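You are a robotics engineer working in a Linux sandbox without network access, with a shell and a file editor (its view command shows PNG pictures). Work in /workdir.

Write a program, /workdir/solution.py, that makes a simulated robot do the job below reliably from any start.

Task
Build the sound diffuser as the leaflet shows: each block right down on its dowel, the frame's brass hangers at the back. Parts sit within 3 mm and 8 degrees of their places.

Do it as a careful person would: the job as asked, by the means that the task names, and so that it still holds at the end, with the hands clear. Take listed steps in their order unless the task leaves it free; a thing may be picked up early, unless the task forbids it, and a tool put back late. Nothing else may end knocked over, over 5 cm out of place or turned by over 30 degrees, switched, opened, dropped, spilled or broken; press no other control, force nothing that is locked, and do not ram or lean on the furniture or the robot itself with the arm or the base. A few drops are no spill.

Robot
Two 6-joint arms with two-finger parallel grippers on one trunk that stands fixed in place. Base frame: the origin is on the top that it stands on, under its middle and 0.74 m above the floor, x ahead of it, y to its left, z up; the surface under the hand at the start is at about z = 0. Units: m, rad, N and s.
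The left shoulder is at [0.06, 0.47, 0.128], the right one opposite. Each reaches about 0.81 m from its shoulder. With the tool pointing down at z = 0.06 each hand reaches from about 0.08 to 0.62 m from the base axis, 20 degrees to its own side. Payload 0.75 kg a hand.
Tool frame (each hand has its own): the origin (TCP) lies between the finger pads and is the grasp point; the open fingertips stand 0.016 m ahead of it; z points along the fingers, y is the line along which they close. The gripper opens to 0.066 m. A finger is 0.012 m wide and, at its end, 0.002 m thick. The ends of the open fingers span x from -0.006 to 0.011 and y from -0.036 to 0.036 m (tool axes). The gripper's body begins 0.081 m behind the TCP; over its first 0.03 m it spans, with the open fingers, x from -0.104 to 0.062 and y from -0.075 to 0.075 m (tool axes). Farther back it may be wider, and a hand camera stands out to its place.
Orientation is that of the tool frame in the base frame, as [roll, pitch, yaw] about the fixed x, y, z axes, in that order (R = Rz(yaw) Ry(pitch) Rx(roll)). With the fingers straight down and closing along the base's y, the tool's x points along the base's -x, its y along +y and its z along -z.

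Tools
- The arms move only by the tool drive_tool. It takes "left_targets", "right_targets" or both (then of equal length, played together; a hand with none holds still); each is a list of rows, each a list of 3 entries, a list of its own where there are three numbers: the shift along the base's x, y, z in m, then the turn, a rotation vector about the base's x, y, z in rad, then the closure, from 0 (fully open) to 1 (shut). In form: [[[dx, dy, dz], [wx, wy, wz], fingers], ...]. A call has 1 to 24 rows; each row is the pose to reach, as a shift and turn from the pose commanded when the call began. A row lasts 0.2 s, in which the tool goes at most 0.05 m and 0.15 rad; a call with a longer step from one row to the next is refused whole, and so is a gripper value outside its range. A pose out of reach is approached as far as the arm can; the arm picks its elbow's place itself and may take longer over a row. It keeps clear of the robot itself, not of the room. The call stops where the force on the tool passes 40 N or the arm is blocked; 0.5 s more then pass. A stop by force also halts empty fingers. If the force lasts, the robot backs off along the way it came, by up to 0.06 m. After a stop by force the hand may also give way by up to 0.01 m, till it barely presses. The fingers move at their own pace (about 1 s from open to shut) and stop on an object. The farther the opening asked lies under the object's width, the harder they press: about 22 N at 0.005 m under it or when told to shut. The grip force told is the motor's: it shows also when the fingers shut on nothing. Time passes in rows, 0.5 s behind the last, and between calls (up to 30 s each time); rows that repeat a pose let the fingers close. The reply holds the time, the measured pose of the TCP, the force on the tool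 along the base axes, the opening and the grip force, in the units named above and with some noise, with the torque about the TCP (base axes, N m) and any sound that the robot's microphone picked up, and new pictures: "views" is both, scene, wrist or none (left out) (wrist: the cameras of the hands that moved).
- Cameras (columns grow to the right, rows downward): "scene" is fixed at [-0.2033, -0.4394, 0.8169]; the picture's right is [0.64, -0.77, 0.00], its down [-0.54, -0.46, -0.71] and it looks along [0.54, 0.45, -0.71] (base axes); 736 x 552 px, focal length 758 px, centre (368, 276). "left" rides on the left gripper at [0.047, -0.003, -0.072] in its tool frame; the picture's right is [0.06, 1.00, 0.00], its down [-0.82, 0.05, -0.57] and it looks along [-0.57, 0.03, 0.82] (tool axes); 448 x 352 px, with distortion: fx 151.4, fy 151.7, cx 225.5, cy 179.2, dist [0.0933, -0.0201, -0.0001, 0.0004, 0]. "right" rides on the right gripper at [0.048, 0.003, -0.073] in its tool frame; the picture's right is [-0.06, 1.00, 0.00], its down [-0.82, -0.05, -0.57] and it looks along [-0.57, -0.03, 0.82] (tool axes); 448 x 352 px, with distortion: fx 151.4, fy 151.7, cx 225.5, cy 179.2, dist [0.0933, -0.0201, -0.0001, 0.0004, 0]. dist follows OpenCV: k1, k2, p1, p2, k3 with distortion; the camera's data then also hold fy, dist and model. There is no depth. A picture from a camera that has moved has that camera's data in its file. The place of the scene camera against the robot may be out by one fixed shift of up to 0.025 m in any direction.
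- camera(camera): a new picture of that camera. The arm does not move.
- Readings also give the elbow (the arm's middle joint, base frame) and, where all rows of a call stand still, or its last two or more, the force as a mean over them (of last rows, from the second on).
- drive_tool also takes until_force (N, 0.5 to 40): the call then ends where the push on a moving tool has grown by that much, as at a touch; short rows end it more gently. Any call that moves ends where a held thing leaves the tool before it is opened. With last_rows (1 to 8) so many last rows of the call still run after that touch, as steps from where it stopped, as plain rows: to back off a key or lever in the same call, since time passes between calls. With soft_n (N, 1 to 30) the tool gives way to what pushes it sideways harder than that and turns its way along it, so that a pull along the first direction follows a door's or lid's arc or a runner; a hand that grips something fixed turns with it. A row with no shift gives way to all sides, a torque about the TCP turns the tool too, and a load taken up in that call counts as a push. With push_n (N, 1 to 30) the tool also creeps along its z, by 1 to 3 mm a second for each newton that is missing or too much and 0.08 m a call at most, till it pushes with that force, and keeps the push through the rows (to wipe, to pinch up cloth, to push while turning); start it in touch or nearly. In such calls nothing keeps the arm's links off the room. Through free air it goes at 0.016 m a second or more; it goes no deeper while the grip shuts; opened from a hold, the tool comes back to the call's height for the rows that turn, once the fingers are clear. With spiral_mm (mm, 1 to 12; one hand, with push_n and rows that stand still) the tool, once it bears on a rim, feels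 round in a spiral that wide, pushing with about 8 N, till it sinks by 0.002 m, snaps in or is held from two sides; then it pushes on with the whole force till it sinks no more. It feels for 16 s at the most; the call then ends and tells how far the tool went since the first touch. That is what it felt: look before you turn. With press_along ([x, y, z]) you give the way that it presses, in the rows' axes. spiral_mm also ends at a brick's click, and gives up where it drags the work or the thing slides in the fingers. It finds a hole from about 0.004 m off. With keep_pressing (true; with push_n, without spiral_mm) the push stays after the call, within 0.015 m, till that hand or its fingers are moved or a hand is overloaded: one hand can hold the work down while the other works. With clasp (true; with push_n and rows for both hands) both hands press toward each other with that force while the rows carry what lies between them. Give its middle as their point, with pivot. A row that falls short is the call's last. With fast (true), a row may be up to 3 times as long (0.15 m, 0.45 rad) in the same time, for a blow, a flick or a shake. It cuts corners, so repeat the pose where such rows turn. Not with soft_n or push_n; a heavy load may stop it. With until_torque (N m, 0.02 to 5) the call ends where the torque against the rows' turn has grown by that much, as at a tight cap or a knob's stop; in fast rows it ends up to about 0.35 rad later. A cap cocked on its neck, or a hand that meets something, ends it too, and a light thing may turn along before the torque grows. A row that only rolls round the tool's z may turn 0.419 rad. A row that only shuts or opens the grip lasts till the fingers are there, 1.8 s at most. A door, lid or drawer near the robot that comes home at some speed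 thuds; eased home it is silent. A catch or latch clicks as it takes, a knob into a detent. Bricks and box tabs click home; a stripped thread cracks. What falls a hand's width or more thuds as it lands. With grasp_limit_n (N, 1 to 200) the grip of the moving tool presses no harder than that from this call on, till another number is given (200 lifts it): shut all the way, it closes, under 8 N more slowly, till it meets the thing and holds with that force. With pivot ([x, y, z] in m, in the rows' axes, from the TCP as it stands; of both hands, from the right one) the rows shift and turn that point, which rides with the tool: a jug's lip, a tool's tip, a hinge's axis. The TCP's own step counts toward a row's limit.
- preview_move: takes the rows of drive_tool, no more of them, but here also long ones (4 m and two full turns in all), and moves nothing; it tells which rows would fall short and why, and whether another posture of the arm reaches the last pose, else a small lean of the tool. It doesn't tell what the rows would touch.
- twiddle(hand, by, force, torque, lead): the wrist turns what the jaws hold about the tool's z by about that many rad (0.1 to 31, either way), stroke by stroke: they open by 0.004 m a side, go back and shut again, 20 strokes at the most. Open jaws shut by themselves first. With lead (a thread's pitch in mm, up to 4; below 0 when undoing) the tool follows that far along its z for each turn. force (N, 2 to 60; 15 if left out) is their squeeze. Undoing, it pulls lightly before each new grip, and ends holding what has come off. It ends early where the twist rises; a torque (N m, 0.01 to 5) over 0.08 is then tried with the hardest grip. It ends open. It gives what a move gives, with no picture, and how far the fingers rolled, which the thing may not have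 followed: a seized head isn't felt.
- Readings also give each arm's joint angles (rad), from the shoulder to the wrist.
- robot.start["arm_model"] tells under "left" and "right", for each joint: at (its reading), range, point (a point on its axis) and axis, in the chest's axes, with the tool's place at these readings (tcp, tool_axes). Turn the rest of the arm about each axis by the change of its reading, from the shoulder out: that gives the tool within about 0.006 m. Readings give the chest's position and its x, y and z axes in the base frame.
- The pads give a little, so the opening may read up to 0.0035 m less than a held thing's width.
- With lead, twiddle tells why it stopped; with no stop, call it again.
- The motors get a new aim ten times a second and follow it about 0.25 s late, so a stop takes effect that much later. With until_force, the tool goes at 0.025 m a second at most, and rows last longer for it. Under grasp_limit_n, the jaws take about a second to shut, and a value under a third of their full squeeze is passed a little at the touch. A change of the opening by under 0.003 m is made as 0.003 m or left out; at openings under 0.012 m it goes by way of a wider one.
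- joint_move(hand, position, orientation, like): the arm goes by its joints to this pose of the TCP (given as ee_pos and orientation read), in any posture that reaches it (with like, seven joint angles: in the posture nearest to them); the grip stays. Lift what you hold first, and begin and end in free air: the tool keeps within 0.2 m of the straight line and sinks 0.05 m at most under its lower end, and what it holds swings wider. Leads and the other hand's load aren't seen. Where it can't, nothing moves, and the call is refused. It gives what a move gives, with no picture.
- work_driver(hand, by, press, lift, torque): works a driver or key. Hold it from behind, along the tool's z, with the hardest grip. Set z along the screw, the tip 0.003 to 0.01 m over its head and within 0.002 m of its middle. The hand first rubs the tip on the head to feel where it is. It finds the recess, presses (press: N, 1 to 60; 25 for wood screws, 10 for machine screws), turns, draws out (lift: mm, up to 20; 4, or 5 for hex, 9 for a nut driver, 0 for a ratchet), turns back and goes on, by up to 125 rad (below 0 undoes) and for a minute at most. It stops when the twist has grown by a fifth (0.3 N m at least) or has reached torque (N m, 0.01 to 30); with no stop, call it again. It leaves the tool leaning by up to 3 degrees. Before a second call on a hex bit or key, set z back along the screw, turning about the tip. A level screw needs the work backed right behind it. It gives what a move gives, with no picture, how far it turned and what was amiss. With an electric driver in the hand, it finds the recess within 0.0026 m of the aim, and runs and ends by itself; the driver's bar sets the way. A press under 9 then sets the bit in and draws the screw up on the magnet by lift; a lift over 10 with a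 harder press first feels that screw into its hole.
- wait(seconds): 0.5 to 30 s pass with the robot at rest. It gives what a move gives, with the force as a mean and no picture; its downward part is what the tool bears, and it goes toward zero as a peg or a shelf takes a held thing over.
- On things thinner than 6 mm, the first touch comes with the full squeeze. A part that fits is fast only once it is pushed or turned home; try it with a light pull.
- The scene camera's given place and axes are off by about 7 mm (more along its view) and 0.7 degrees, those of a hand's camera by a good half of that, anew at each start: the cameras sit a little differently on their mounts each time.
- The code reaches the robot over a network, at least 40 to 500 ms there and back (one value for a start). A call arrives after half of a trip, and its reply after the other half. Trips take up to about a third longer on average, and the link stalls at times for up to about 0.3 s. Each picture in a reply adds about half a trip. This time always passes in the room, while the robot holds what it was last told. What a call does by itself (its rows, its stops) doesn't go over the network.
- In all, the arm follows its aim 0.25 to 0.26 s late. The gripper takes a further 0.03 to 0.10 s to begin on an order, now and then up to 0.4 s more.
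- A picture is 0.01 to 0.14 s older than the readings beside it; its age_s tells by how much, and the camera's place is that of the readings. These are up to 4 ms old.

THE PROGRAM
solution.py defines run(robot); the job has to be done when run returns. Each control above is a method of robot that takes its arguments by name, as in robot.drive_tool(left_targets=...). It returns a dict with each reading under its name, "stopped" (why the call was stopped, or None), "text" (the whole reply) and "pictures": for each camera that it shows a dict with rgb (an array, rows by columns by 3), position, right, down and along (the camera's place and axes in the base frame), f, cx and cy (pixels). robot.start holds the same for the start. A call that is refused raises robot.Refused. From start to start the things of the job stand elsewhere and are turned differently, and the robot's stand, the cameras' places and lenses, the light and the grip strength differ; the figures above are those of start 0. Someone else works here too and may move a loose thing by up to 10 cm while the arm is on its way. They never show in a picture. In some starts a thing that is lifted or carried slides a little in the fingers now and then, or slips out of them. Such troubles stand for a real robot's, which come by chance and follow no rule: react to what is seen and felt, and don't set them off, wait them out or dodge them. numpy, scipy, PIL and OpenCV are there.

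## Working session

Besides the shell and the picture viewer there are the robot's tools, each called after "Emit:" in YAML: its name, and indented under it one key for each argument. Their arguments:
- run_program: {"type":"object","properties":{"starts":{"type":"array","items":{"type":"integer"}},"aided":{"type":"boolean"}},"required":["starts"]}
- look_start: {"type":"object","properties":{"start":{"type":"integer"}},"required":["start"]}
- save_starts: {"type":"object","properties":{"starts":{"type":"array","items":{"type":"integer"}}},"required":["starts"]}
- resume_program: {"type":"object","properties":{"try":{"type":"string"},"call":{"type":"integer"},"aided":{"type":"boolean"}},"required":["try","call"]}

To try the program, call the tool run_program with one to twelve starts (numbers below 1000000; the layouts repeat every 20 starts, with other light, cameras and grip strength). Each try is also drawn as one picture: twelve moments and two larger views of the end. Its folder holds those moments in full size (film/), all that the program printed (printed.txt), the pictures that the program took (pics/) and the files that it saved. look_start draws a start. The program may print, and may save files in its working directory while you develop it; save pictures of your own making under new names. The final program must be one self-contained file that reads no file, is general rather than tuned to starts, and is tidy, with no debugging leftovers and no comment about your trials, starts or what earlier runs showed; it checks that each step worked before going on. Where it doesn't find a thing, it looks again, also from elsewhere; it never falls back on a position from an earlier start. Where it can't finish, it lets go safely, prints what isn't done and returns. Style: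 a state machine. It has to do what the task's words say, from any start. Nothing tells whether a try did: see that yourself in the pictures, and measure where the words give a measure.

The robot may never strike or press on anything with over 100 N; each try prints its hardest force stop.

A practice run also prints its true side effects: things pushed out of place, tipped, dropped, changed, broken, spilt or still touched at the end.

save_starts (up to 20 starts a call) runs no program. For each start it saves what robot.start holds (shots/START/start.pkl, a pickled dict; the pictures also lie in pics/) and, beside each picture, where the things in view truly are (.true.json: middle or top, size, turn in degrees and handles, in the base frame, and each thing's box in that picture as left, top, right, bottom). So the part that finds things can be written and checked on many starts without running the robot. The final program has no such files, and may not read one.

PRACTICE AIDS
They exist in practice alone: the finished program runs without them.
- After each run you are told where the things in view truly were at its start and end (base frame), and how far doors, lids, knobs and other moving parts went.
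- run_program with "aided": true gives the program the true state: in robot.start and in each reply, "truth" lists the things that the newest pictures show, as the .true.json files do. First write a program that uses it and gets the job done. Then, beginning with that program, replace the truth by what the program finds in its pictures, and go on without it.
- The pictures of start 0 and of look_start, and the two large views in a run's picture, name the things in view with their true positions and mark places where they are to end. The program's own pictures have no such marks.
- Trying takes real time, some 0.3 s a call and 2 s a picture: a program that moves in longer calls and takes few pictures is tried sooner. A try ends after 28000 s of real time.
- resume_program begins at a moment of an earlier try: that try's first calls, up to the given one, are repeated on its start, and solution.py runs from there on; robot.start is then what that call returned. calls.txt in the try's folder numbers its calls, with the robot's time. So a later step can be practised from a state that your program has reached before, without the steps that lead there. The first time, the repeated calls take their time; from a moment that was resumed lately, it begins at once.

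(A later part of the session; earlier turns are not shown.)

```bash
cd /workdir && cat src/20_picture.py src/40_filter.py
```

```text
# ---------------------------------------------------------------- pictures

def within(value, low, high, softness):
    """1 between the bounds, falling softly to 0 outside them."""
    return np.clip(1 - np.maximum(low - value, value - high) / softness, 0, 1)


def table_colour(rgb):
    """The colour of the bare table in a picture that shows much of it."""
    pixels = cv2.blur(rgb.astype(np.float32), (3, 3)).reshape(-1, 3) + 4
    red, blue = np.log(pixels[:, 0] / pixels[:, 1]), np.log(pixels[:, 2] / pixels[:, 1])
    bright = (pixels[:, 1] > np.percentile(pixels[:, 1], 60)) & (red > -0.1) & (red < 0.4) & (blue > -0.75)
    return np.median(pixels[bright & (blue < np.percentile(blue[bright], 70))], axis=0)


class Picture:
    """A hand camera's picture with its lens, its edge strengths and a map of each colour."""

    def __init__(self, data, table):
        raw = data["rgb"].astype(np.float32)
        self.rgb = cv2.GaussianBlur(raw, (0, 0), 0.6)
        self.size = np.array(raw.shape[1::-1])
        self.focal = np.array([data["f"], data.get("fy", data["f"])])
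        self.centre = np.array([data["cx"], data["cy"]])
        self.lens = np.array(data.get("dist", np.zeros(5)))
        smooth = cv2.GaussianBlur(raw, (0, 0), 1.0) + 4
        relative = np.log(smooth / table)
        red, blue = relative[..., 0] - relative[..., 1], relative[..., 2] - relative[..., 1]
        value = np.exp(relative[..., 1])
        shade = np.maximum(0, 0.65 - value)     # bare wood is warmer in the shade
        self.colours = np.dstack([
            within(red, -0.07, 0.09 + 0.45 * shade, 0.06) * within(blue, -0.32, 0.02, 0.07)
            * within(value, 0.2, 9, 0.1),
            within(red, 0.26, 2, 0.1) * within(blue, -2, -0.2, 0.14),
            within(red, -3, -0.4, 0.15),
            within(red, 0.08, 0.5, 0.08) * within(blue, -0.2, 0.2, 0.12) * within(value, 0, 0.6, 0.15),
            within(red, -0.25, 0.02, 0.06) * within(blue, 0.1, 0.5, 0.07),
            np.ones_like(red)]).astype(np.float32)
        self.scale = (np.sqrt(cv2.GaussianBlur(raw.mean(2), (0, 0), 2.5) + 10) * 1.2).astype(np.float32)
        self.light = np.minimum(value, 1)
        self.table = within(red, -0.07, 0.09, 0.06) * within(blue, -0.3, 0.04, 0.07) * within(value, 0.35, 9, 0.1)
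        self.brass = within(red, -0.02, 0.3, 0.08) * within(blue, -3, -0.45, 0.15)
        self.paper = within(red, -0.25, 0.0, 0.06) * within(blue, 0.1, 0.5, 0.07) * within(value, 0.6, 9, 0.1)
        self.edge_maps = {}
        self.covered = np.zeros(raw.shape[:2], np.uint8)
        self.camera = np.eye(4)

    def project(self, points):
        """The pixels of points in base axes, and whether they lie in the picture."""
        local = (points - self.camera[:3, 3]) @ self.camera[:3, :3]
        depth = np.maximum(local[..., 2], 1e-4)
        x, y = local[..., 0] / depth, local[..., 1] / depth
        square = np.minimum(x * x + y * y, 3.2)
        k1, k2, p1, p2, k3 = self.lens
        radial = 1 + square * (k1 + square * (k2 + square * k3))
        pixels = np.stack([x * radial + 2 * p1 * x * y + p2 * (square + 2 * x * x),
                           y * radial + p1 * (square + 2 * y * y) + 2 * p2 * x * y], -1) * self.focal + self.centre
        return pixels, (square < 3.2) & (pixels > 3).all(-1) & (pixels < self.size - 4).all(-1)

    def at(self, image, pixels, *channel):
        """The values of a map at the nearest pixels."""
        index = (np.clip(pixels, 0, self.size - 1) + 0.5).astype(int)
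        return image[(index[..., 1], index[..., 0], *channel)]

    def across(self, points, directions):
        """For points on edges: pixel, whether it is in view, and the edge's normal in the picture."""
        pixels, inside = self.project(points)
        tangents = unit(self.project(points + directions * 1e-4)[0] - pixels)
        return pixels, inside, np.stack([-tangents[..., 1], tangents[..., 0]], -1)

    def peaks(self, pixels, normals, reach):
        """Looks across edges. Gives for each the offsets (px) and the strengths (0 to 1) of the steps."""
        offsets = np.arange(-np.ceil(reach) - 2, np.ceil(reach) + 2.1, 0.5)
        line = pixels[:, None] + offsets[:, None] * normals[:, None]
        sideways = (normals[:, ::-1] * (1, -1))[:, None]
        profile = sum(cv2.remap(self.rgb, (line + k * sideways).astype(np.float32), None, cv2.INTER_LINEAR,
                                borderMode=cv2.BORDER_REPLICATE) for k in (-1, 0, 1)) / 3
        step = length(profile[:, 4:] + profile[:, 3:-1] - profile[:, 1:-3] - profile[:, :-4]) / 2
        before, here, after = step[:, :-2], step[:, 1:-1], step[:, 2:]
        fine = np.clip(0.25 * (before - after) / (before - 2 * here + after - 1e-6), -0.3, 0.3)
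        contrast = here / self.at(self.scale, line[:, 3:-3])
        strength = np.where((here > before) & (here >= after), contrast ** 3 / (contrast ** 3 + 0.8), 0)
        return offsets[3:-3] + fine, strength

    def strength(self, pixels, normals, blur):
        """How much of an edge with the given normal there is near each pixel (0 to 1)."""
        if blur not in self.edge_maps:
            dx, dy = (cv2.Sobel(self.rgb, -1, *order) / self.scale[..., None] / 4 for order in ((1, 0), (0, 1)))
            xx, yy, xy = (dx * dx).sum(2), (dy * dy).sum(2), (dx * dy).sum(2)
            tensor = np.dstack([xx - yy, 2 * xy]) / (xx + yy + 1)[..., None]
            self.edge_maps[blur] = cv2.GaussianBlur(tensor, (0, 0), blur) * blur
        tensor, x, y = self.at(self.edge_maps[blur], pixels), normals[..., 0], normals[..., 1]
        return np.clip(1.6 * (tensor[..., 0] * (x * x - y * y) + tensor[..., 1] * 2 * x * y), 0, 1)

    def spots(self):
        """The pixels of small spots that are lighter and warmer than what lies round them."""
        warmth = np.log(self.rgb + 4) @ np.array([2, 0, -1], np.float32)
        peak = cv2.GaussianBlur(warmth, (0, 0), 1.5) - cv2.medianBlur(cv2.GaussianBlur(warmth, (0, 0), 4.0), 5)
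        return np.argwhere((peak == cv2.dilate(peak, np.ones((9, 9)))) & (peak > 0.05))[:, ::-1]

    def cover(self, outline):
        """Marks what lies behind an outline of points in base axes as hidden."""
        points = np.vstack([np.linspace(a, b, 12) for a, b in zip(outline, outline[1:])])
        pixels, inside = self.project(points)
        pixels = pixels[inside]
        side = 0 if pixels[0, 0] < self.centre[0] else self.size[0]
        bottom = self.size[1]
        polygon = np.vstack([(side, pixels[0, 1]), pixels, (pixels[-1, 0], bottom), (side, bottom)])
        cv2.fillPoly(self.covered, [polygon.round().astype(np.int32)], 1)
        cv2.polylines(self.covered, [polygon.round().astype(np.int32)], True, 1, 9)


class Edges:
    """Points on the visible edges of one thing, and the steps in the picture near each."""

    def __init__(self, thing, picture, points, pixels, normals, sides):
        self.thing, self.pixels, self.normals, self.sides = thing, pixels, normals, sides
        slopes = np.stack([((picture.project(points + axis * 1e-5)[0] - pixels) * normals).sum(1) * 1e5
                           for axis in np.eye(3)], -1)
        self.rows = np.c_[slopes, np.cross(points, slopes)]
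        self.middle = points.mean(0)
        self.offsets = self.strengths = self.motion = self.doubt = None

    def measure(self, picture, reach):
        self.offsets, self.strengths = picture.peaks(self.pixels, self.normals, reach)
        for sign, colours in zip((-1, 1), self.sides):
            beside = self.pixels[:, None] + (self.offsets + 2.2 * sign)[..., None] * self.normals[:, None]
            self.strengths = self.strengths * (0.3 + 0.7 * picture.at(picture.colours, beside, colours[:, None]))

    def nearest(self, expected, width):
        """The mean offset of the steps near the expected offsets, and how sure each is (0 to 1)."""
        weights = self.strengths * np.exp(-0.5 * ((self.offsets - expected[:, None]) / width[:, None]) ** 2)
        total = weights.sum(1)
        return (weights * self.offsets).sum(1) / (total + 1e-9), total / (total + 0.15)

    def match(self):
        """The share of the points that lie on a step of the right colours."""
        return np.minimum(1, 2.5 * (self.strengths * (abs(self.offsets) < 1.0)).max(1)).mean()


def plain_edges(thing, things, picture, held):
    """The points on a thing's edges that the picture should show, clear of all other edges."""
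    eye = picture.camera[:3, 3]
    points, directions = carry(thing.pose, thing.edges[0]), thing.edges[1] @ thing.pose[:3, :3].T
    pixels, keep, normals = picture.across(points, directions)
    keep &= length(np.cross(unit(points - eye), directions)) > 0.12
    if not held:
        keep &= picture.at(picture.covered, pixels) == 0
    points, directions, pixels, normals = points[keep], directions[keep], pixels[keep], normals[keep]
    sideways = unit(np.cross(points - eye, directions)) * 1e-4
    sideways /= ((picture.project(points + sideways)[0] - pixels) * normals).sum(1)[:, None]
    targets = points + np.array([-2.6, -0.05, 0.05, 2.6])[:, None, None] * sideways
    shares, owners, faces = (part.reshape(4, -1) for part in cast(things, eye, targets.reshape(-1, 3)))
    keep = ((faces[0] == faces[1]) & (faces[2] == faces[3]) & (faces[1] != faces[2])
            & (abs(shares[1:3].min(0) - 1) < 0.01) & (owners[1:3] == things.index(thing)).any(0))
    colours = np.array([other.colour for other in things] + [ANY])
    return points[keep], pixels[keep], normals[keep], colours[owners[1:3, keep]]


def dowel_edges(frame, things, picture):
    """The points on the outlines of the free dowels that the picture should show."""
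    feet = np.array([cell_place(cell) for cell in CELLS])
    points = carry(frame.pose, feet[:, None] + frame.dowel)
    pixels, inside = picture.project(points)
    lean = pixels[:, -32:].mean(1) - pixels[:, :32].mean(1)
    angles = np.arctan2(lean[:, 1], lean[:, 0])[:, None] + np.arange(8) * np.pi / 4
    normals = np.stack([np.cos(angles), np.sin(angles)], -1)
    index = np.arange(len(feet))[:, None], np.einsum("dkc,dvc->dkv", normals, pixels).argmax(2)
    points, pixels, normals = points[index].reshape(-1, 3), pixels[index].reshape(-1, 2), normals.reshape(-1, 2)
    keep = inside[index].ravel() & (picture.at(picture.covered, pixels) == 0)
    keep &= cast(things, picture.camera[:3, 3], points)[0] > 0.995
    return points[keep], pixels[keep], normals[keep], np.tile([[WOOD], [ANY]], keep.sum())


def finger_outlines(opening, points=FINGER):
    """The outlines of both fingers in tool axes."""
    return [(points + (0, opening / 2, 0)) * (1, sign, 1) for sign in (-1, 1)]


def finger_lines(arm):
    """Points on the outlines of an arm's fingers, and the outline's direction at each, in base axes."""
    lines = [along(outline[k], outline[k + 1], count) for outline in finger_outlines(arm.opening)
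             for k, count in enumerate((16, 3, 20))]
    points, directions = (np.vstack(part) for part in zip(*lines))
    return carry(arm.pose, points), directions @ arm.pose[:3, :3].T


def finger_edges(arm, picture):
    points, directions = finger_lines(arm)
    pixels, keep, normals = picture.across(points, directions)
    return points[keep], pixels[keep], normals[keep], np.full((2, keep.sum()), ANY)


# ---------------------------------------------------------------- the filter

SLACK = spread(0.0011, 0.2 * DEG)
SURE = 0.62                     # a thing is where it is thought to be if that share of its edges shows
FAIR = 0.5                      # the share that will do for one that is kept in view, as in the hand's shadow


def agreement(found):
    """The share of all these edges' points that the picture shows. Very few points count for less."""
    counts = np.array([len(edges.rows) for edges in found])
    return counts @ [edges.match() for edges in found] / max(counts.sum(), 20)


class Model:
    """All that is known of the arms and the things, with one covariance of its errors."""

    def __init__(self, arms):
        self.arms = arms
        self.frame = Frame()
        self.blocks = [Block(kind) for row in LEAFLET for kind in row]
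        self.fixtures = [Fixture(pose(), box(0.05, 0.05, 0, 0.12), box(0.03, 0.03, 0, 0.3))] + [
            Fixture(upright(*arm.shoulder[:2], 0, 0), box(0.1, 0.1, 0, 0.02), box(0.055, 0.055, 0, 0.17))
            for arm in arms]
        self.covariance = np.zeros((0, 0))
        for thing in [self.frame] + self.blocks:
            thing.slot = self.new_slot(np.zeros(6))
        for arm in arms:
            view = arm.mount[:3, 2]
            arm.slots = self.new_slot([0.025] * 6 + [0.02] * 3), self.new_slot(SLACK), self.new_slot(
                spread(0.003, 0.4 * DEG))
            shift = arm.slots[2][:3]
            self.covariance[np.ix_(shift, shift)] += np.outer(view, view) * 0.007 ** 2

    @property
    def things(self):
        """The things whose place is known."""
        return [thing for thing in [self.frame] + self.blocks if thing.local is not None]

    @property
    def lost(self):
        return [block for block in self.blocks if block.local is None]

    @property
    def loose(self):
        """The blocks that are known to be neither in the frame nor in a hand."""
        return [block for block in self.blocks if block.local is not None and block.parent is None]

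    def new_slot(self, deviations):
        count = len(self.covariance)
        self.covariance = np.pad(self.covariance, (0, len(deviations)))
        slot = np.arange(count, len(self.covariance))
        self.covariance[slot, slot] = np.square(deviations)
        return slot

    def put(self, thing, parent, local, deviations):
        """Enters a thing at a pose in its parent's axes, and forgets what was known of it."""
        self.covariance[thing.slot] = 0
        self.covariance[:, thing.slot] = 0
        self.covariance[thing.slot, thing.slot] = np.square(deviations)
        thing.parent, thing.local = parent, local

    def seat(self, block, cell, at):
        """Enters a block as sitting in a cell of the frame, at a pose in base axes."""
        self.put(block, self.frame, inverse(self.frame.pose) @ at, spread(0.001, 1 * DEG))
        self.frame.seated[cell] = block

    def lose(self, block):
        self.put(block, None, None, np.zeros(6))
        self.frame.seated = {cell: other for cell, other in self.frame.seated.items() if other is not block}

    def loosen(self, thing, deviations):
        steps = thing.steps(deviations)
        self.covariance[np.ix_(thing.slot, thing.slot)] += steps.T @ steps

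    def read(self, reply):
        """Takes the arms' new readings. The slack fades with the way that an arm has gone."""
        for arm in self.arms:
            before = arm.pose
            arm.read(reply)
            way = gap(arm.pose, before)
            kept = np.exp(-length(way[:3]) / 0.25 - length(way[3:]) / 2.0)
            slot = arm.slots[1]
            arm.slack = arm.slack * kept
            self.covariance[slot] *= kept
            self.covariance[:, slot] *= kept
            self.covariance[slot, slot] += (1 - kept ** 2) * SLACK ** 2
            arm.refresh()

    def motion(self, item):
        """Maps a change of the filter's numbers to the step of an arm's tool or of a thing."""
        matrix = np.zeros((6, len(self.covariance)))
        if isinstance(item, Arm):
            about = twist_map(np.eye(3), item.pose[:3, 3])
            matrix[:, item.slots[0]] = about @ item.true_chain(item.joints)[1] @ item.loads(item.joints)
            matrix[:, item.slots[1]] = about
        elif item.parent is None:
            matrix[:, item.slot] = twist_map(np.eye(3), item.place)
        else:
            matrix = self.motion(item.parent)
            matrix[:, item.slot] = twist_map(item.parent.pose[:3, :3], item.place)
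        return matrix

    def saved(self):
        return ([(arm.errors, arm.slack, arm.mount) for arm in self.arms],
                [(thing.parent, thing.local) for thing in [self.frame] + self.blocks], self.covariance.copy())

    def restore(self, saved, change=None):
        """Sets all estimates to saved ones, plus a change of the filter's numbers."""
        if change is None:
            change = np.zeros(len(self.covariance))
        for arm, (errors, slack, mount) in zip(self.arms, saved[0]):
            arm.errors, arm.slack = errors + change[arm.slots[0]], slack + change[arm.slots[1]]
            arm.mount = nudged(mount, change[arm.slots[2]])
            arm.refresh()
        for thing, (parent, local) in zip([self.frame] + self.blocks, saved[1]):
            thing.parent, thing.local = parent, None if local is None else nudged(local, change[thing.slot])
        self.covariance = saved[2].copy()

    def aim(self, arm, picture):
        """Gives the picture its camera's pose and marks what the hand hides."""
        picture.camera = arm.camera
        picture.covered[:] = 0
        picture.covered[-45:] = 1
        for outline in finger_outlines(arm.opening, np.vstack([FINGER[0] + (0, 0.05, 0), FINGER])):
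            picture.cover(carry(arm.pose, outline))

    def seeing(self, arm):
        """Like motion, for the arm's camera."""
        matrix = self.motion(arm)
        matrix[:, arm.slots[2]] = twist_map(arm.pose[:3, :3], arm.camera[:3, 3])
        return matrix

    def sight(self, arm, thing, seen):
        """Takes in that a search has seen a thing at a pose, as the camera's present place would have it."""
        corners = np.array(list(itertools.product(*zip(*thing.boxes[0]))))
        rays = unit(carry(inverse(arm.camera) @ seen, corners))
        saved, change = self.saved(), np.zeros(len(self.covariance))
        for _ in range(4):
            points = carry(thing.pose, corners)
            offsets = points - arm.camera[:3, 3]
            rows = np.vstack([(np.eye(3) - np.outer(unit(offset), unit(offset))) / length(offset)
                              @ np.c_[np.eye(3), np.cross(np.eye(3), point).T]
                              for offset, point in zip(offsets, points)]) @ (self.motion(thing) - self.seeing(arm))
            gains = [np.linalg.solve(rows @ self.covariance @ rows.T + noise ** 2 * np.eye(len(rows)),
                                     rows @ self.covariance).T for noise in (0.004, 0.025)]
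            change = gains[0] @ ((rays @ arm.camera[:3, :3].T - unit(offsets)).ravel() + rows @ change)
            self.restore(saved, change)
        self.covariance = self.covariance - gains[1] @ rows @ self.covariance

    def edges(self, arm, picture, subjects):
        """The edges that the picture should show of the subjects: things, or the arm for its fingers."""
        self.aim(arm, picture)
        things, found, seeing = self.things, [], self.seeing(arm)
        for subject in subjects:
            if subject is arm:
                parts = finger_edges(arm, picture)
            else:
                parts = plain_edges(subject, things, picture, subject.parent is arm)
            if subject is self.frame:
                more = dowel_edges(subject, things, picture)
                parts = [np.concatenate(pair, axis) for pair, axis in zip(zip(parts, more), (0, 0, 0, 1))]
            if len(parts[0]) >= 8:
                edges = Edges(subject, picture, *parts)
                edges.motion = self.motion(subject) - seeing
                rows = edges.rows @ edges.motion
                edges.doubt = np.sqrt(((rows @ self.covariance) * rows).sum(1))
                found.append(edges)
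        return found

    def measured(self, arm, picture, subjects):
        """The subjects' edges with the steps that the picture shows right at them."""
        found = self.edges(arm, picture, subjects)
        for edges in found:
            edges.measure(picture, 2)
        return found

    def support(self, arm, picture, thing):
        """How much the picture speaks for a thing's pose: edge points that show count for it, others against."""
        return sum(len(edges.rows) * (edges.match() - 0.4) for edges in self.measured(arm, picture, thing.parts))

    def fit(self, arm, picture, subjects, widest=6.0):
        """Moves the estimates till the subjects' edges lie on the picture's. The search across the edges
        narrows from their uncertainty to under a pixel. Gives the edges and the new covariance."""
        saved, count = self.saved(), len(self.covariance)
        change, gain = np.zeros(count), np.eye(count)
        for narrowing in ((1.3, 1.0, 0.75), (0.55, 0.4, 0.3), (0.2, 0.1, 0.0)):
            found, drawn = self.edges(arm, picture, subjects), change
            for edges in found:
                edges.doubt = np.minimum(edges.doubt, widest)
                edges.measure(picture, 2.5 + 2.5 * narrowing[0] * edges.doubt.max())
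            for share in narrowing:
                information, pull = np.zeros((count, count)), np.zeros(count)
                for edges in found:
                    expected = edges.rows @ (edges.motion @ (change - drawn))
                    width = np.hypot(0.6, share * edges.doubt)
                    offsets, sure = edges.nearest(expected, width)
                    weighted = edges.rows.T * (sure / (0.8 * width) ** 2)
                    own = weighted @ edges.rows
                    about = twist_map(np.eye(3), edges.middle)
                    damping = np.linalg.inv(np.eye(6) + own @ about * spread(0.00012, 0.08 * DEG) ** 2 @ about.T)
                    information += edges.motion.T @ damping @ own @ edges.motion
                    pull += edges.motion.T @ damping @ weighted @ (offsets - expected)
                gain = np.linalg.inv(np.eye(count) + self.covariance @ information)
                change = gain @ self.covariance @ (information @ change + pull)
            self.restore(saved, change)
        covariance = gain @ self.covariance
        return self.measured(arm, picture, subjects), (covariance + covariance.T) / 2

    def confirm(self, arm, picture, thing, widest):
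        """Fits one thing alone, with all that sits in it. Gives the share of its edges that the picture shows."""
        found, self.covariance = self.fit(arm, picture, [arm] if thing is arm else thing.parts, widest)
        return agreement(found)

    def watch(self, arm, picture):
        """Takes in a picture. Things that it does not show where they should be are left as they were."""
        subjects = [thing for thing in self.things if thing.parent in (None, self.frame, arm)]
        if arm.opening > 0.045 and not any(thing.parent is arm for thing in subjects):
            subjects.append(arm)
        tries, saved = [], self.saved()
        for looseness in (0, 3):
            self.restore(saved)
            self.covariance[arm.slots[1], arm.slots[1]] += (looseness * SLACK) ** 2
            before = self.saved()
            found, covariance = self.fit(arm, picture, subjects)
            share = agreement([edges for edges in found if arm not in (edges.thing, edges.thing.parent)])
            tries.append((share - 0.03 * looseness, before, self.saved(), found, covariance))
            if share > 0.7:
                break
        _, before, after, found, covariance = max(tries, key=lambda each: each[0])
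        self.restore(after)
        framed = [edges for edges in found if self.frame in (edges.thing, edges.thing.parent)]
        amiss = [edges for edges in found if edges.match() < 0.45 or edges in framed and agreement(framed) < FAIR]
        if amiss:
            self.restore(before)
            found, covariance = self.fit(arm, picture, [edges.thing for edges in found if edges not in amiss])
        self.covariance = covariance
        for thing in self.things:
            thing.match = None
        for edges in found + amiss:
            if edges.thing is not arm and len(edges.rows) >= 12:
                edges.thing.match = edges.match()
        self.frame.match = agreement(framed) if sum(len(edges.rows) for edges in framed) >= 40 else None
        return found + amiss
```

Emit:
run_program:
  starts: [6003]
  aided: true

```text
start 6003: the program ran to its end; ended at 1538 s after 500 calls; force stops 4, the hardest at 46 N; side effects: dif block is still touched; picture: runs/053_start6003/film.png
truly, at the start (base frame, m): diffuser frame middle [0.327, 0.118, 0.016], turned -82.0 degrees; extra long block middle [0.402, 0.461, 0.057], turned -89.0 degrees; extra long block middle [0.4, -0.105, 0.057], turned -98.0 degrees; extra long block middle [0.401, 0.392, 0.057], turned -87.0 degrees; long block middle [0.399, -0.175, 0.044], turned -98.0 degrees; long block middle [0.399, 0.32, 0.044], turned -95.0 degrees; extra long block middle [0.41, -0.252, 0.057], turned 167.0 degrees; medium block middle [0.331, 0.46, 0.032], turned -93.0 degrees; long block middle [0.332, -0.101, 0.044], turned -95.0 degrees; long block middle [0.33, 0.389, 0.044], turned -96.0 degrees; medium block middle [0.326, -0.173, 0.032], turned -98.0 degrees; medium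 block middle [0.331, 0.319, 0.032], turned -86.0 degrees; medium block middle [0.324, -0.242, 0.032], turned -90.0 degrees; medium block middle [0.258, 0.458, 0.032], turned -94.0 degrees; short block middle [0.262, -0.098, 0.019], turned -94.0 degrees; short block middle [0.259, 0.39, 0.019], turned -86.0 degrees
truly, at the end (base frame, m): diffuser frame middle [0.327, 0.118, 0.016], turned -82.0 degrees; extra long block middle [0.402, 0.461, 0.057], turned -89.0 degrees; extra long block middle [0.4, -0.106, 0.057], turned -98.0 degrees; extra long block middle [0.401, 0.392, 0.057], turned -87.0 degrees; long block middle [0.399, -0.175, 0.044], turned -98.0 degrees; long block middle [0.399, 0.32, 0.044], turned -95.0 degrees; extra long block middle [0.41, -0.252, 0.057], turned 167.0 degrees; medium block middle [0.126, 0.128, 0.075], turned -179.0 degrees; long block middle [0.332, -0.101, 0.044], turned -95.0 degrees; long block middle [0.33, 0.389, 0.044], turned -96.0 degrees; medium block middle [0.284, 0.053, 0.043], turned -82.0 degrees; medium block middle [0.344, 0.18, 0.043], turned -170.0 degrees; medium block middle [0.367, 0.025, 0.043], turned 8.0 degrees; medium block middle [0.261, 0.208, 0.043], turned -82.0 degrees; short block middle [0.356, 0.102, 0.03], turned -81.0 degrees; short block middle [0.3, 0.213, 0.03], turned -172.0 degrees
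Setback: the block is not in the fingers as it was
Setback: the block is not in the fingers as it was
Setback: the block is not where it was put
Setback: the block is not in the fingers as it was
Setback: the block is not in the fingers as it was
Setback: the block is not in the fingers as it was
Setback: the block is not in the fingers as it was
Setback: the block is not in the fingers as it was
Setback: the block is not in the fingers as it was
Setback: the block is not in the fingers as it was
Setback: the left arm was stopped: stopped in row 5 (left hand): the force on the tool passed its limit at 46 N (the readings are from after the stop); the commanded pose is now the measured one
Setback: the left arm was stopped: stopped in row 6 (left hand): the force on the tool passed its limit at 44 N (the readings are from after the stop); the commanded pose is now the measured one
Setback: the block is not in the fingers as it was
Setback: the block is not in the fingers as it was
Setback: the block is not in the fingers as it was
Setback: the left arm was stopped: stopped in row 6 (left hand): the force on the tool passed its limit at 45 N (the readings are from after the stop); the commanded pose is now the measured one
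Setback: the block is not where it was put
Setback: the left arm was stopped: stopped in row 6 (left hand): the force on the tool passed its limit at 46 N (the readings are from after the stop); the commanded pose is now the measured one
Setback: the block is not in the fingers as it was
Setback: the block is not in the fingers as it was
Setback: the block is not in the fingers as it was
Not done: 2 of the medium blocks.
Not done: 4 of the long blocks.
Not done: 4 of the extra long blocks.
The diffuser has not passed the last look.
seated 8 calls 500
```

```bash
cd /workdir && grep -n "SETBACK\|plan \|SEATED\|STOPPED" runs/053_start6003/log.txt | cut -c1-160 | head -90
```

```text
164:   plan left short [265. 386.   4.] -> (1, 0) lean 15 tip 16.0
197:   SEATED (1, 0) [0.4 -0.1 -0.2|-0.3 -0.3 -0.1]
199:   plan left short [266. 316.   4.] -> (2, 2) lean 15 tip 19.5
232:   SEATED (2, 2) [-0.2 -0.3 0.3|-0.5 1.5 -0.1]
235:   plan right short [ 253. -242.    5.] -> (2, 5) lean 15 tip 16.0
268:   SEATED (2, 5) [-0.1 0.0 1.0|0.8 0.1 0.2]
270:   plan right short [ 259. -172.    5.] -> (1, 4) lean 22 tip 19.5
308:   SEATED (1, 4) [-0.2 0.5 0.3|0.8 0.2 0.3]
310:   plan right short [ 263. -102.    5.] -> [150.   0.   0.] lean 15 tip 19.5
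338:   plan left short [150.  -0.   1.] -> (0, 3) lean 15 tip 19.5
376:   SEATED (0, 3) [0.7 -0.0 0.7|0.5 -0.6 0.4]
378:   plan left medium [265. 454.   4.] -> (2, 0) lean 8 tip 27.0
416:   SEATED (2, 0) [-0.1 0.2 0.3|-0.2 0.9 -0.0]
418:   plan left medium [336. 315.   4.] -> (0, 1) lean 15 tip 19.5
450:   SETBACK press the block is not in the fingers as it was
472:   SETBACK press the block is not in the fingers as it was
502:   SETBACK release the block is not where it was put
608:   plan right medium [ 324. -247.    4.] -> (0, 5) lean 22 tip 27.0
646:   SEATED (0, 5) [0.3 0.5 0.5|0.4 -0.1 -0.7]
648:   plan right medium [ 327. -178.    4.] -> (2, 4) lean 22 tip 16.0
686:   SEATED (2, 4) [0.5 0.7 0.5|0.8 -0.3 0.2]
689:   plan left medium [338. 455.   4.] -> (0, 1) lean 15 tip 19.5
724:   SETBACK insert the block is not in the fingers as it was
732:   SETBACK bring the block is not in the fingers as it was
740:   SETBACK bring the block is not in the fingers as it was
747:   SETBACK bring the block is not in the fingers as it was
754:   SETBACK bring the block is not in the fingers as it was
870:   plan left medium [130. 121.  -0.] -> (0, 1) lean 15 tip 27.0
889:   SETBACK insert the block is not in the fingers as it was
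900:   SETBACK insert the block is not in the fingers as it was
913:   STOPPED 351 stopped in row 5 (left hand): the force on the tool passed its limit at 46 N (the readings are from after the stop); the commanded pose is no
915:   SETBACK insert the left arm was stopped: stopped in row 5 (left hand): the force on the tool passed its limit at 46 N (the readings are from after the st
935:   plan left medium [391. 601.   0.] -> (0, 1) lean 15 tip 27.0
964:   STOPPED 370 stopped in row 6 (left hand): the force on the tool passed its limit at 44 N (the readings are from after the stop); the commanded pose is no
966:   SETBACK insert the left arm was stopped: stopped in row 6 (left hand): the force on the tool passed its limit at 44 N (the readings are from after the st
974:   SETBACK bring the block is not in the fingers as it was
982:   SETBACK bring the block is not in the fingers as it was
1003:   plan left medium [392. 602.  -0.] -> (0, 1) lean 15 tip 27.0
1039:   SETBACK insert the block is not in the fingers as it was
1049:   STOPPED 402 stopped in row 6 (left hand): the force on the tool passed its limit at 45 N (the readings are from after the stop); the commanded pose is n
1051:   SETBACK insert the left arm was stopped: stopped in row 6 (left hand): the force on the tool passed its limit at 45 N (the readings are from after the s
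1099:   plan left medium [349. 173.  12.] -> (0, 1) lean 15 tip 27.0
1136:   SETBACK release the block is not where it was put
1243:   plan left medium [374. 600.  -2.] -> (0, 1) lean 15 tip 27.0
1274:   STOPPED 494 stopped in row 6 (left hand): the force on the tool passed its limit at 46 N (the readings are from after the stop); the commanded pose is n
1276:   SETBACK insert the left arm was stopped: stopped in row 6 (left hand): the force on the tool passed its limit at 46 N (the readings are from after the s
1283:   SETBACK bring the block is not in the fingers as it was
1290:   SETBACK bring the block is not in the fingers as it was
1297:   SETBACK bring the block is not in the fingers as it was
```

```bash
cd /workdir && sed -n 376,520p runs/053_start6003/log.txt | cut -c1-220
```

```text
   SEATED (0, 3) [0.7 -0.0 0.7|0.5 -0.6 0.4]
== choose call 138 t 433 real 589 cpu 128
   plan left medium [265. 454.   4.] -> (2, 0) lean 8 tip 27.0
== approach call 138 t 433 real 590 cpu 129
   140 t441 l at [267 453 107] err [0.5 0.2 1.2|0.1 -0.1 -0.3] F [ 2.6 -0.3 -0.2] op 60.4
   140 WATCH cam [0.3 -0.1 1.6|-0.2 0.2 0.1] fr [0.3 0.3] 0 F74 x74 m92 *m89 l60 m98 x97 g94 
      hole medium [None, np.False_] False
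== grasp call 140 t 441 real 598 cpu 130
   141 t442 l at [267 454  83] err [0.3 -0.0 0.6|-0.2 0.1 -0.0] F [1.1 0.8 1.6] op 60.4
   141 WATCH cam [-0.3 -0.2 0.3|0.1 0.0 0.0] fr [0.  0.1] 0 x73 *m87 l59 m98 x94 g95 
   142 t444 l at [267 455  51] err [-0.2 0.6 1.0|0.0 0.0 -0.3] F [0.6 0.6 2.7] op 60.4
   142 WATCH cam [-0.4 0.1 0.4|0.1 0.0 0.0] fr [-0.  0.] 0 x46 *m91 l59 m97 x80 g95 
   144 t447 l at [266 455  82] err [0.1 0.4 0.3|-0.0 -0.2 0.1] F [ 1.  -0.2 -2.4] op 37.4
   144 WATCH cam [-0.0 -0.3 0.0|-0.1 0.0 0.0] fr [-0. -0.] 0 x72 m90 *m86 m100 x91 held [0.4 0.2 -0.1|-0.2 0.9 -0.5]
   truth [0.259, 0.459, 0.062] yaw -94.0 tilt 0 est-true [ 3.7  0.2 -0.3] frame [0.327, 0.118, 0.016] -82.0
== bring call 144 t 447 real 609 cpu 131
   145 t451 l at [267 204 115] err [0.4 -0.4 -1.0|0.0 0.1 0.2] F [-0.8  2.  -0.6] op 37.4
   145 WATCH cam [-0.1 0.2 -0.0|0.1 -0.1 -0.1] fr [ 0.2 -0.7] 76 F71 m100 *m80 S92 l67 m66 S69 S80 S70 held [0.1 0.1 -0.1|-0.0 -0.1 -0.2]
== insert call 145 t 451 real 615 cpu 131
   146 t453 l at [265 202  97] err [0.4 -0.7 0.1|-0.1 -0.0 0.0] F [-1.  -0.4  1.3] op 37.4
   146 WATCH cam [-0.1 -0.2 -0.3|0.0 -0.1 -0.0] fr [ 0.2 -0.2] 70 F68 *m83 S88 l73 m85 S63 S50 S39 held [0.2 -0.2 0.2|0.2 0.2 0.2]
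      misfit [0.1 -0.9 34.6|-0.3 0.1 -0.2] aim [[-0.  -1.5]]
   147 t455 l at [265 203  85] err [0.2 0.3 -0.5|0.2 -0.1 0.0] F [ 0.5 -0.5  1.4] op 37.4 C
      misfit [-1.2 0.2 23.0|0.1 -0.1 0.1] aim []
   148 t457 l at [266 203  83] err [-0.2 0.3 -0.3|-0.1 0.0 -0.1] F [ 1.  -0.9  1.8] op 37.4
   148 WATCH cam [-0.2 -0.3 0.2|0.0 0.0 0.0] fr [-0.3 -0.2] 75 F67 l100 *m87 S87 l78 S70 held [0.1 -0.1 -0.1|0.1 0.1 0.1]
      misfit [-0.3 0.1 20.9|-0.2 0.1 -0.1] aim [[0. 0.]]
   149 t459 l at [266 203  72] err [0.1 -0.1 0.1|0.1 -0.1 0.2] F [ 0.3 -1.3  2.5] op 37.4 C
      misfit [0.2 0.0 9.6|0.1 -0.1 0.2] aim []
== press call 149 t 459 real 628 cpu 132
   150 t461 l at [266 203  62] err [0.6 -0.1 3.9|-0.1 -0.4 0.0] F [-1.2  2.5 14.9] op 37.4 C
   150 WATCH cam [-0.1 0.1 0.3|0.1 0.0 0.0] fr [ 0.1 -0.3] 66 F68 l100 *m71 S75 S35 held [0.9 -0.0 -0.4|-0.0 1.3 0.0]
      misfit [-0.0 0.2 0.4|-0.2 0.9 -0.1] aim []
   truth [0.261, 0.208, 0.042] yaw -82.0 tilt 0 est-true [1.6 0.  0.5] frame [0.327, 0.118, 0.016] -82.0
   HOME l 1 (2, 0) tool-axes [-0.   0.2 -0.4] [-0.0 0.2 0.4|-0.2 0.9 -0.1]
== release call 150 t 461 real 633 cpu 133
   152 t465 l at [267 203 107] err [0.2 0.2 0.5|0.0 0.1 -0.3] F [-0.1 -1.  -2.1] op 45.4
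   152 WATCH cam [-0.1 -0.1 0.1|-0.0 -0.1 -0.0] fr [0. 0.] 72 F70 m100 l96 S82 *M70 S86 l69 m76 S65 S65 S56 g90 
      misfit [-0.1 0.2 0.3|-0.2 0.9 -0.0] aim []
   truth [0.261, 0.208, 0.043] yaw -82.0 tilt 0 est-true [ 1.6  0.1 -0.6] frame [0.327, 0.118, 0.016] -82.0
   SEATED (2, 0) [-0.1 0.2 0.3|-0.2 0.9 -0.0]
== choose call 152 t 465 real 639 cpu 133
   plan left medium [336. 315.   4.] -> (0, 1) lean 15 tip 19.5
== approach call 152 t 465 real 640 cpu 134
   153 t469 l at [337 314 114] err [0.1 0.1 0.9|-0.1 -0.1 0.2] F [ 2.6 -2.4  0.7] op 48.5
   153 WATCH cam [-0.9 0.3 0.3|-0.1 -0.1 -0.2] fr [-0.2  0.6] 80 F78 x84 *m84 l85 S97 l52 m81 x87 g62 S34 
      hole medium [None, np.False_] False
== grasp call 153 t 469 real 645 cpu 134
   154 t471 l at [337 315  90] err [-0.2 0.7 -0.4|0.0 0.1 0.3] F [0.2 0.2 2.5] op 48.5
   154 WATCH cam [-0.3 0.0 0.2|-0.0 -0.0 -0.0] fr [-0.2  0.1] 83 F79 x84 *m85 l95 S99 l51 m81 g54 
   155 t472 l at [337 315  59] err [-0.4 0.2 0.1|-0.0 0.1 -0.2] F [ 0.  -0.8  1.2] op 48.5
   155 WATCH cam [-0.2 0.7 0.0|-0.1 -0.0 -0.1] fr [-0.2  0. ] 87 F87 x78 *m95 l92 S86 l71 m79 g57 
   157 t475 l at [338 316  89] err [0.7 0.3 0.5|0.1 -0.1 -0.2] F [ 0.9 -0.3 -3.3] op 37.4
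   157 WATCH cam [-0.3 -0.3 0.2|0.0 -0.0 -0.0] fr [-0.1  0. ] 86 F83 *m93 l99 S100 l60 m75 held [0.4 -0.8 0.1|1.3 0.8 0.4]
   truth [0.331, 0.32, 0.062] yaw -87.0 tilt 1 est-true [ 3.6  0.2 -0.3] frame [0.327, 0.118, 0.016] -82.0
== bring call 157 t 475 real 654 cpu 135
   158 t479 l at [348 175 124] err [-0.1 0.0 -0.2|0.2 0.2 0.1] F [-3.2  2.1  0.2] op 37.4
   158 WATCH cam [1.8 0.3 0.7|0.4 0.2 -0.1] fr [ 1.5 -0.2] 73 F59 *m76 S77 x80 M88 S80 x53 l81 l93 m76 held [-0.1 -0.1 0.3|0.0 -0.1 -0.2]
== insert call 158 t 479 real 662 cpu 136
   159 t482 l at [347 173 105] err [-1.1 -0.3 -0.1|0.0 0.1 -0.2] F [-0.6 -0.7  1.6] op 37.4
   159 WATCH cam [0.5 0.9 0.0|-0.0 0.0 -0.1] fr [0.2 0.6] 69 F57 *m67 S81 x82 M84 S74 x59 l89 l88 held [0.1 0.0 -0.2|-0.1 0.1 0.1]
      misfit [-1.3 0.1 35.1|0.0 0.1 -0.2] aim [[ 1.5 -0. ]]
   160 t483 l at [349 173 105] err [0.3 -0.3 0.4|-0.1 -0.1 -0.0] F [-2.7  2.6 -1.7] op 37.4
      misfit [0.4 -0.4 35.4|-0.1 -0.2 -0.0] aim [[ 1.5 -0. ]]
   161 t485 l at [349 174  93] err [0.5 0.5 -0.3|0.1 -0.2 0.1] F [ 1.3 -0.3  0.6] op 37.4 C
      misfit [0.8 -1.0 23.2|0.1 -0.2 0.1] aim []
   162 t487 l at [349 174  92] err [0.4 -0.8 1.7|0.1 -0.2 0.1] F [ 1.6 -0.8  0.1] op 37.4
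   162 WATCH cam [-0.1 0.4 0.1|0.0 0.0 -0.0] fr [-0.   0.2] 70 F68 *m56 S66 x77 M82 S72 x50 l92 l97 held [-0.0 -0.0 -0.2|0.0 -0.1 0.2]
      misfit [0.5 -0.4 22.9|-0.0 -0.2 -0.1] aim [[0. 0.]]
   163 t489 l at [349 175  79] err [0.4 -0.0 -0.0|-0.1 -0.1 0.2] F [-0.2 -0.4  2. ] op 37.4 C
      misfit [0.4 -0.3 9.5|-0.2 -0.1 0.2] aim []
== press call 163 t 489 real 677 cpu 137
   164 t491 l at [349 174  69] err [0.6 -0.8 4.1|-0.4 -0.4 0.4] F [-1.3  2.6 14.1] op 37.4 C
   164 WATCH cam [0.2 0.6 -0.1|-0.0 -0.0 -0.0] fr [0.1 0.2] 70 F68 *m48 S62 x71 M67 S74 x49 l91 S91 l87 held [1.2 -0.0 -0.5|0.0 1.5 -0.1]
   SETBACK press the block is not in the fingers as it was
== recover call 164 t 491 real 682 cpu 137
   165 t494 l at [350 175 171] err [1.1 0.6 0.6|0.1 -0.2 0.3] F [ 0.8 -0.3 -2.2] op 37.4 C
   166 t498 l at [328 132 249] err [0.6 0.7 -0.9|0.1 0.1 0.2] F [-2.6  3.6 -3.6] op 37.4
   166 WATCH cam [-0.4 -1.5 0.1|0.1 -0.2 -0.0] fr [ 0.3 -0.7] 74 F59 x64 *m84 l88 S75 M78 S87 l100 x57 m90 S94 l67 m94 x70 l88 S97 held [-0.0 -0.2 0.1|0.2 0.1 -0.2]
== bring call 166 t 498 real 693 cpu 140
   167 t504 l at [348 176 124] err [0.5 0.4 -0.0|0.1 -0.1 0.1] F [ 4.  -4.6 -0.4] op 37.4
   167 WATCH cam [1.1 0.6 1.3|0.2 0.2 -0.1] fr [ 0.8 -0.3] 80 F74 *m81 S82 x83 M86 S80 x55 l81 l98 m71 held [-0.2 0.0 0.3|0.0 -0.0 -0.0]
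== insert call 167 t 504 real 700 cpu 140
   168 t506 l at [348 173 104] err [0.0 0.4 -0.2|0.3 0.0 0.2] F [ 0.2 -0.8  1.8] op 37.4
   168 WATCH cam [0.1 0.6 -0.3|0.0 -0.0 -0.0] fr [-0.   0.4] 71 F63 *m66 S73 x67 M83 S73 x53 l75 l90 held [0.2 0.0 -0.2|-0.1 0.0 0.1]
      misfit [0.1 1.0 34.6|0.3 -0.1 0.0] aim [[ 1.5 -0. ]]
   169 t509 l at [349 174  93] err [0.2 0.2 0.1|-0.1 -0.1 -0.1] F [0.3 0.  1.2] op 37.4 C
      misfit [0.4 -1.4 23.6|-0.1 -0.1 -0.1] aim []
   170 t510 l at [348 174  91] err [0.2 -0.4 0.5|-0.1 -0.2 -0.2] F [-0.2 -1.3  1.5] op 37.4
   170 WATCH cam [0.2 0.7 -0.0|0.0 0.0 0.0] fr [0.2 0.5] 76 F70 *m61 S82 x67 M83 S78 x47 l97 l100 held [-0.0 0.0 -0.1|-0.1 -0.1 0.0]
      misfit [0.5 -0.3 21.5|-0.2 -0.3 -0.1] aim [[0. 0.]]
   171 t513 l at [349 176  79] err [0.1 0.5 0.6|-0.2 -0.2 0.2] F [ 1.3 -0.5  2.3] op 37.4 C
      misfit [0.2 0.3 10.0|-0.2 -0.2 0.2] aim []
== press call 171 t 513 real 710 cpu 141
   172 t515 l at [349 175  70] err [0.3 -0.4 4.3|-0.4 -0.4 0.3] F [-1.5  2.   9.8] op 37.4 C
   172 WATCH cam [0.2 0.7 -0.1|-0.0 -0.0 -0.1] fr [0.1 0.5] 70 F67 *m47 S62 x70 M68 S70 x46 l89 S91 l98 held [0.7 0.1 -0.4|-0.1 0.9 0.2]
   SETBACK press the block is not in the fingers as it was
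== recover call 172 t 515 real 714 cpu 142
   173 t517 l at [348 176 170] err [-0.2 0.9 0.5|-0.0 -0.1 -0.3] F [ 0.3 -0.9 -2.7] op 37.4 C
   174 t521 l at [327 132 249] err [-0.6 0.3 -0.5|-0.2 0.0 -0.1] F [-4.   3.6 -3.4] op 37.4
   175 t525 l at [257 113 249] err [-0.4 0.3 -0.9|0.1 0.2 -0.0] F [ 2.9 -5.   1.6] op 37.4
   175 WATCH cam [-1.0 -1.2 0.0|0.1 -0.2 0.0] fr [ 0.2 -0.4] 78 F69 *m82 l100 S69 x79 M79 l78 m79 S74 l72 m93 x54 l71 m98 S90 x40 x28 held [0.0 -0.0 0.2|0.1 0.3 -0.2]
== bring call 175 t 525 real 734 cpu 146
   176 t531 l at [347 175 126] err [0.2 -0.6 1.6|-0.2 -0.2 0.0] F [ 3.  -3.3  0.5] op 37.4
   176 WATCH cam [1.1 0.9 0.9|0.2 0.2 -0.1] fr [ 0.9 -0. ] 78 F68 *m82 S83 x78 M87 S79 x57 l92 l96 m76 held [-0.1 -0.0 -0.1|0.0 -0.2 -0.1]
== insert call 176 t 531 real 743 cpu 147
   177 t533 l at [348 174 104] err [0.1 0.8 0.1|-0.1 -0.1 0.0] F [ 1.2 -0.6  1.6] op 37.4
   177 WATCH cam [0.2 0.8 -0.0|0.0 -0.0 -0.0] fr [0.1 0.5] 74 F66 *m72 S82 x80 M84 S74 x56 l93 l96 held [0.2 0.0 0.1|-0.1 0.2 -0.1]
      misfit [0.2 1.1 34.9|0.1 -0.1 0.1] aim [[ 1.5 -0. ]]
   178 t536 l at [349 174  93] err [0.9 0.3 0.4|0.1 -0.2 0.1] F [ 0.7 -0.5  1.8] op 37.4 C
      misfit [1.2 -1.1 23.9|0.1 -0.2 0.1] aim []
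   179 t537 l at [348 175  91] err [0.0 -0.2 0.8|0.3 -0.0 0.1] F [ 2.7 -2.1  0.8] op 37.4
   179 WATCH cam [0.2 0.6 0.4|0.0 0.0 -0.0] fr [0.1 0.4] 71 F64 *m60 S71 x70 M82 S77 x49 l93 l98 held [0.1 0.1 -0.2|-0.1 -0.0 0.0]
      misfit [0.2 0.4 22.3|0.3 -0.2 0.1] aim [[0. 0.]]
   180 t540 l at [348 176  79] err [-0.0 0.2 -0.1|-0.0 -0.1 -0.1] F [-0.6 -0.1  1.7] op 37.4 C
      misfit [0.0 0.0 9.4|-0.0 -0.1 -0.1] aim []
== press call 180 t 540 real 757 cpu 148
   181 t542 l at [349 175  70] err [0.6 -0.8 4.3|-0.3 -0.3 0.3] F [-1.5  3.3 13.2] op 37.4 C
   181 WATCH cam [0.4 0.7 -0.1|0.1 -0.0 -0.0] fr [0.5 0.5] 71 F66 *m54 S65 x72 M66 S81 x55 l91 S93 l99 held [0.8 -0.0 -0.4|0.0 1.0 0.1]
      misfit [0.7 0.1 0.3|0.8 -0.2 0.1] aim []
   truth [0.344, 0.18, 0.043] yaw -171.0 tilt 0 est-true [ 0.9 -0.7 -0.7] frame [0.326, 0.118, 0.016] -82.0
   HOME l 1 (0, 1) tool-axes [-0.1  0.7 -0.2] [0.7 0.1 0.3|0.8 -0.2 0.1]
== release call 181 t 542 real 761 cpu 148
   183 t545 l at [349 176 113] err [0.4 -0.1 0.5|-0.2 -0.2 -0.0] F [-0.1 -0.3 -3.1] op 45.4
   183 WATCH cam [0.3 -0.2 0.3|0.0 0.0 -0.0] fr [-0.2 -0.3] 70 F65 *M50 S67 x83 M85 S71 x51 S74 l85 S94 l93 m59 g88 
      misfit [0.5 -0.1 0.5|0.3 0.1 0.5] aim []
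   SETBACK release the block is not where it was put
== recover call 183 t 545 real 766 cpu 149
   185 t548 l at [349 174 170] err [0.2 -0.4 0.4|-0.1 0.1 0.1] F [-0.6  0.  -2.6] op 49.4 C
   186 t552 l at [327 132 249] err [-0.3 0.1 -1.0|0.1 -0.0 0.0] F [-3.2  4.4 -2.2] op 49.4
   187 t556 l at [257 112 249] err [-0.4 -1.2 -1.1|0.1 0.2 -0.1] F [ 3.6 -5.5  2.2] op 49.4
   187 WATCH cam [-0.7 -1.3 0.1|0.1 -0.1 -0.0] fr [-0.3 -0.8] 76 F68 x49 S57 x81 M82 S93 l80 m80 S76 l71 m93 x54 S70 l78 m98 S93 g84 x23 
== search call 187 t 556 real 780 cpu 153
   188 t560 l at [337 161 238] err [-0.5 -0.1 -2.5|0.3 0.0 0.0] F [-2.5  2.7 -1.8] op 49.4
   188 WATCH cam [0.3 -0.4 0.3|-0.0 -0.0 0.0] fr [ 0.2 -0.1] 76 F63 x65 l83 S72 M92 S98 l99 x56 m83 S97 x74 S79 l83 S93 g91 l42 
   EXAMINE medium [355. 176.  46.]
   189 t565 l at [405 179 150] err [0.3 -0.9 1.1|0.0 0.1 -0.1] F [ 0.7 -0.6  1.5] op 49.4
   189 WATCH cam [-0.5 -0.0 0.1|-0.1 -0.1 -0.1] fr [ 0.  -0.1] 72 F64 x66 l80 S55 l99 S87 S94 g89 
   190 t569 l at [374 178 146] err [0.6 -1.0 1.3|-0.2 -0.1 0.1] F [ 2.7 -5.   0.7] op 49.4
   190 WATCH cam [-1.2 -0.1 -0.2|0.1 -0.0 -0.2] fr [-0.  -0.1] 76 F73 x62 *m61 l80 S77 S96 S74 g83 
   191 t572 l at [401 190 240] err [0.5 0.2 0.5|-0.1 -0.2 0.0] F [-3.8  3.3 -2.3] op 49.4
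   191 WATCH cam [0.4 -1.3 0.5|0.0 -0.1 0.1] fr [0. 0.] 79 F66 x74 l81 S93 S100 l99 x53 m100 S95 x88 S96 l80 S82 g86 
   EXAMINE medium [347. 173.  41.]
   192 t576 l at [397 177 143] err [0.2 -0.3 0.3|0.0 -0.1 0.3] F [ 1.  -0.4  2.3] op 49.4
   192 WATCH cam [-0.4 0.6 -0.1|-0.1 -0.0 -0.0] fr [ 0. -0.] 72 F67 x60 l78 S45 l100 S84 S95 g95 
```

```bash
cd /workdir && R=runs/053_start6003; python3 -c "
import cv2,numpy as np
ims=[cv2.imread('$R/o_%03d.jpg'%n) for n in (158,164,183,190)]
cv2.imwrite('v/m.png',np.vstack([np.hstack(ims[:2]),np.hstack(ims[2:])]))"
```

```text
(no output)
```

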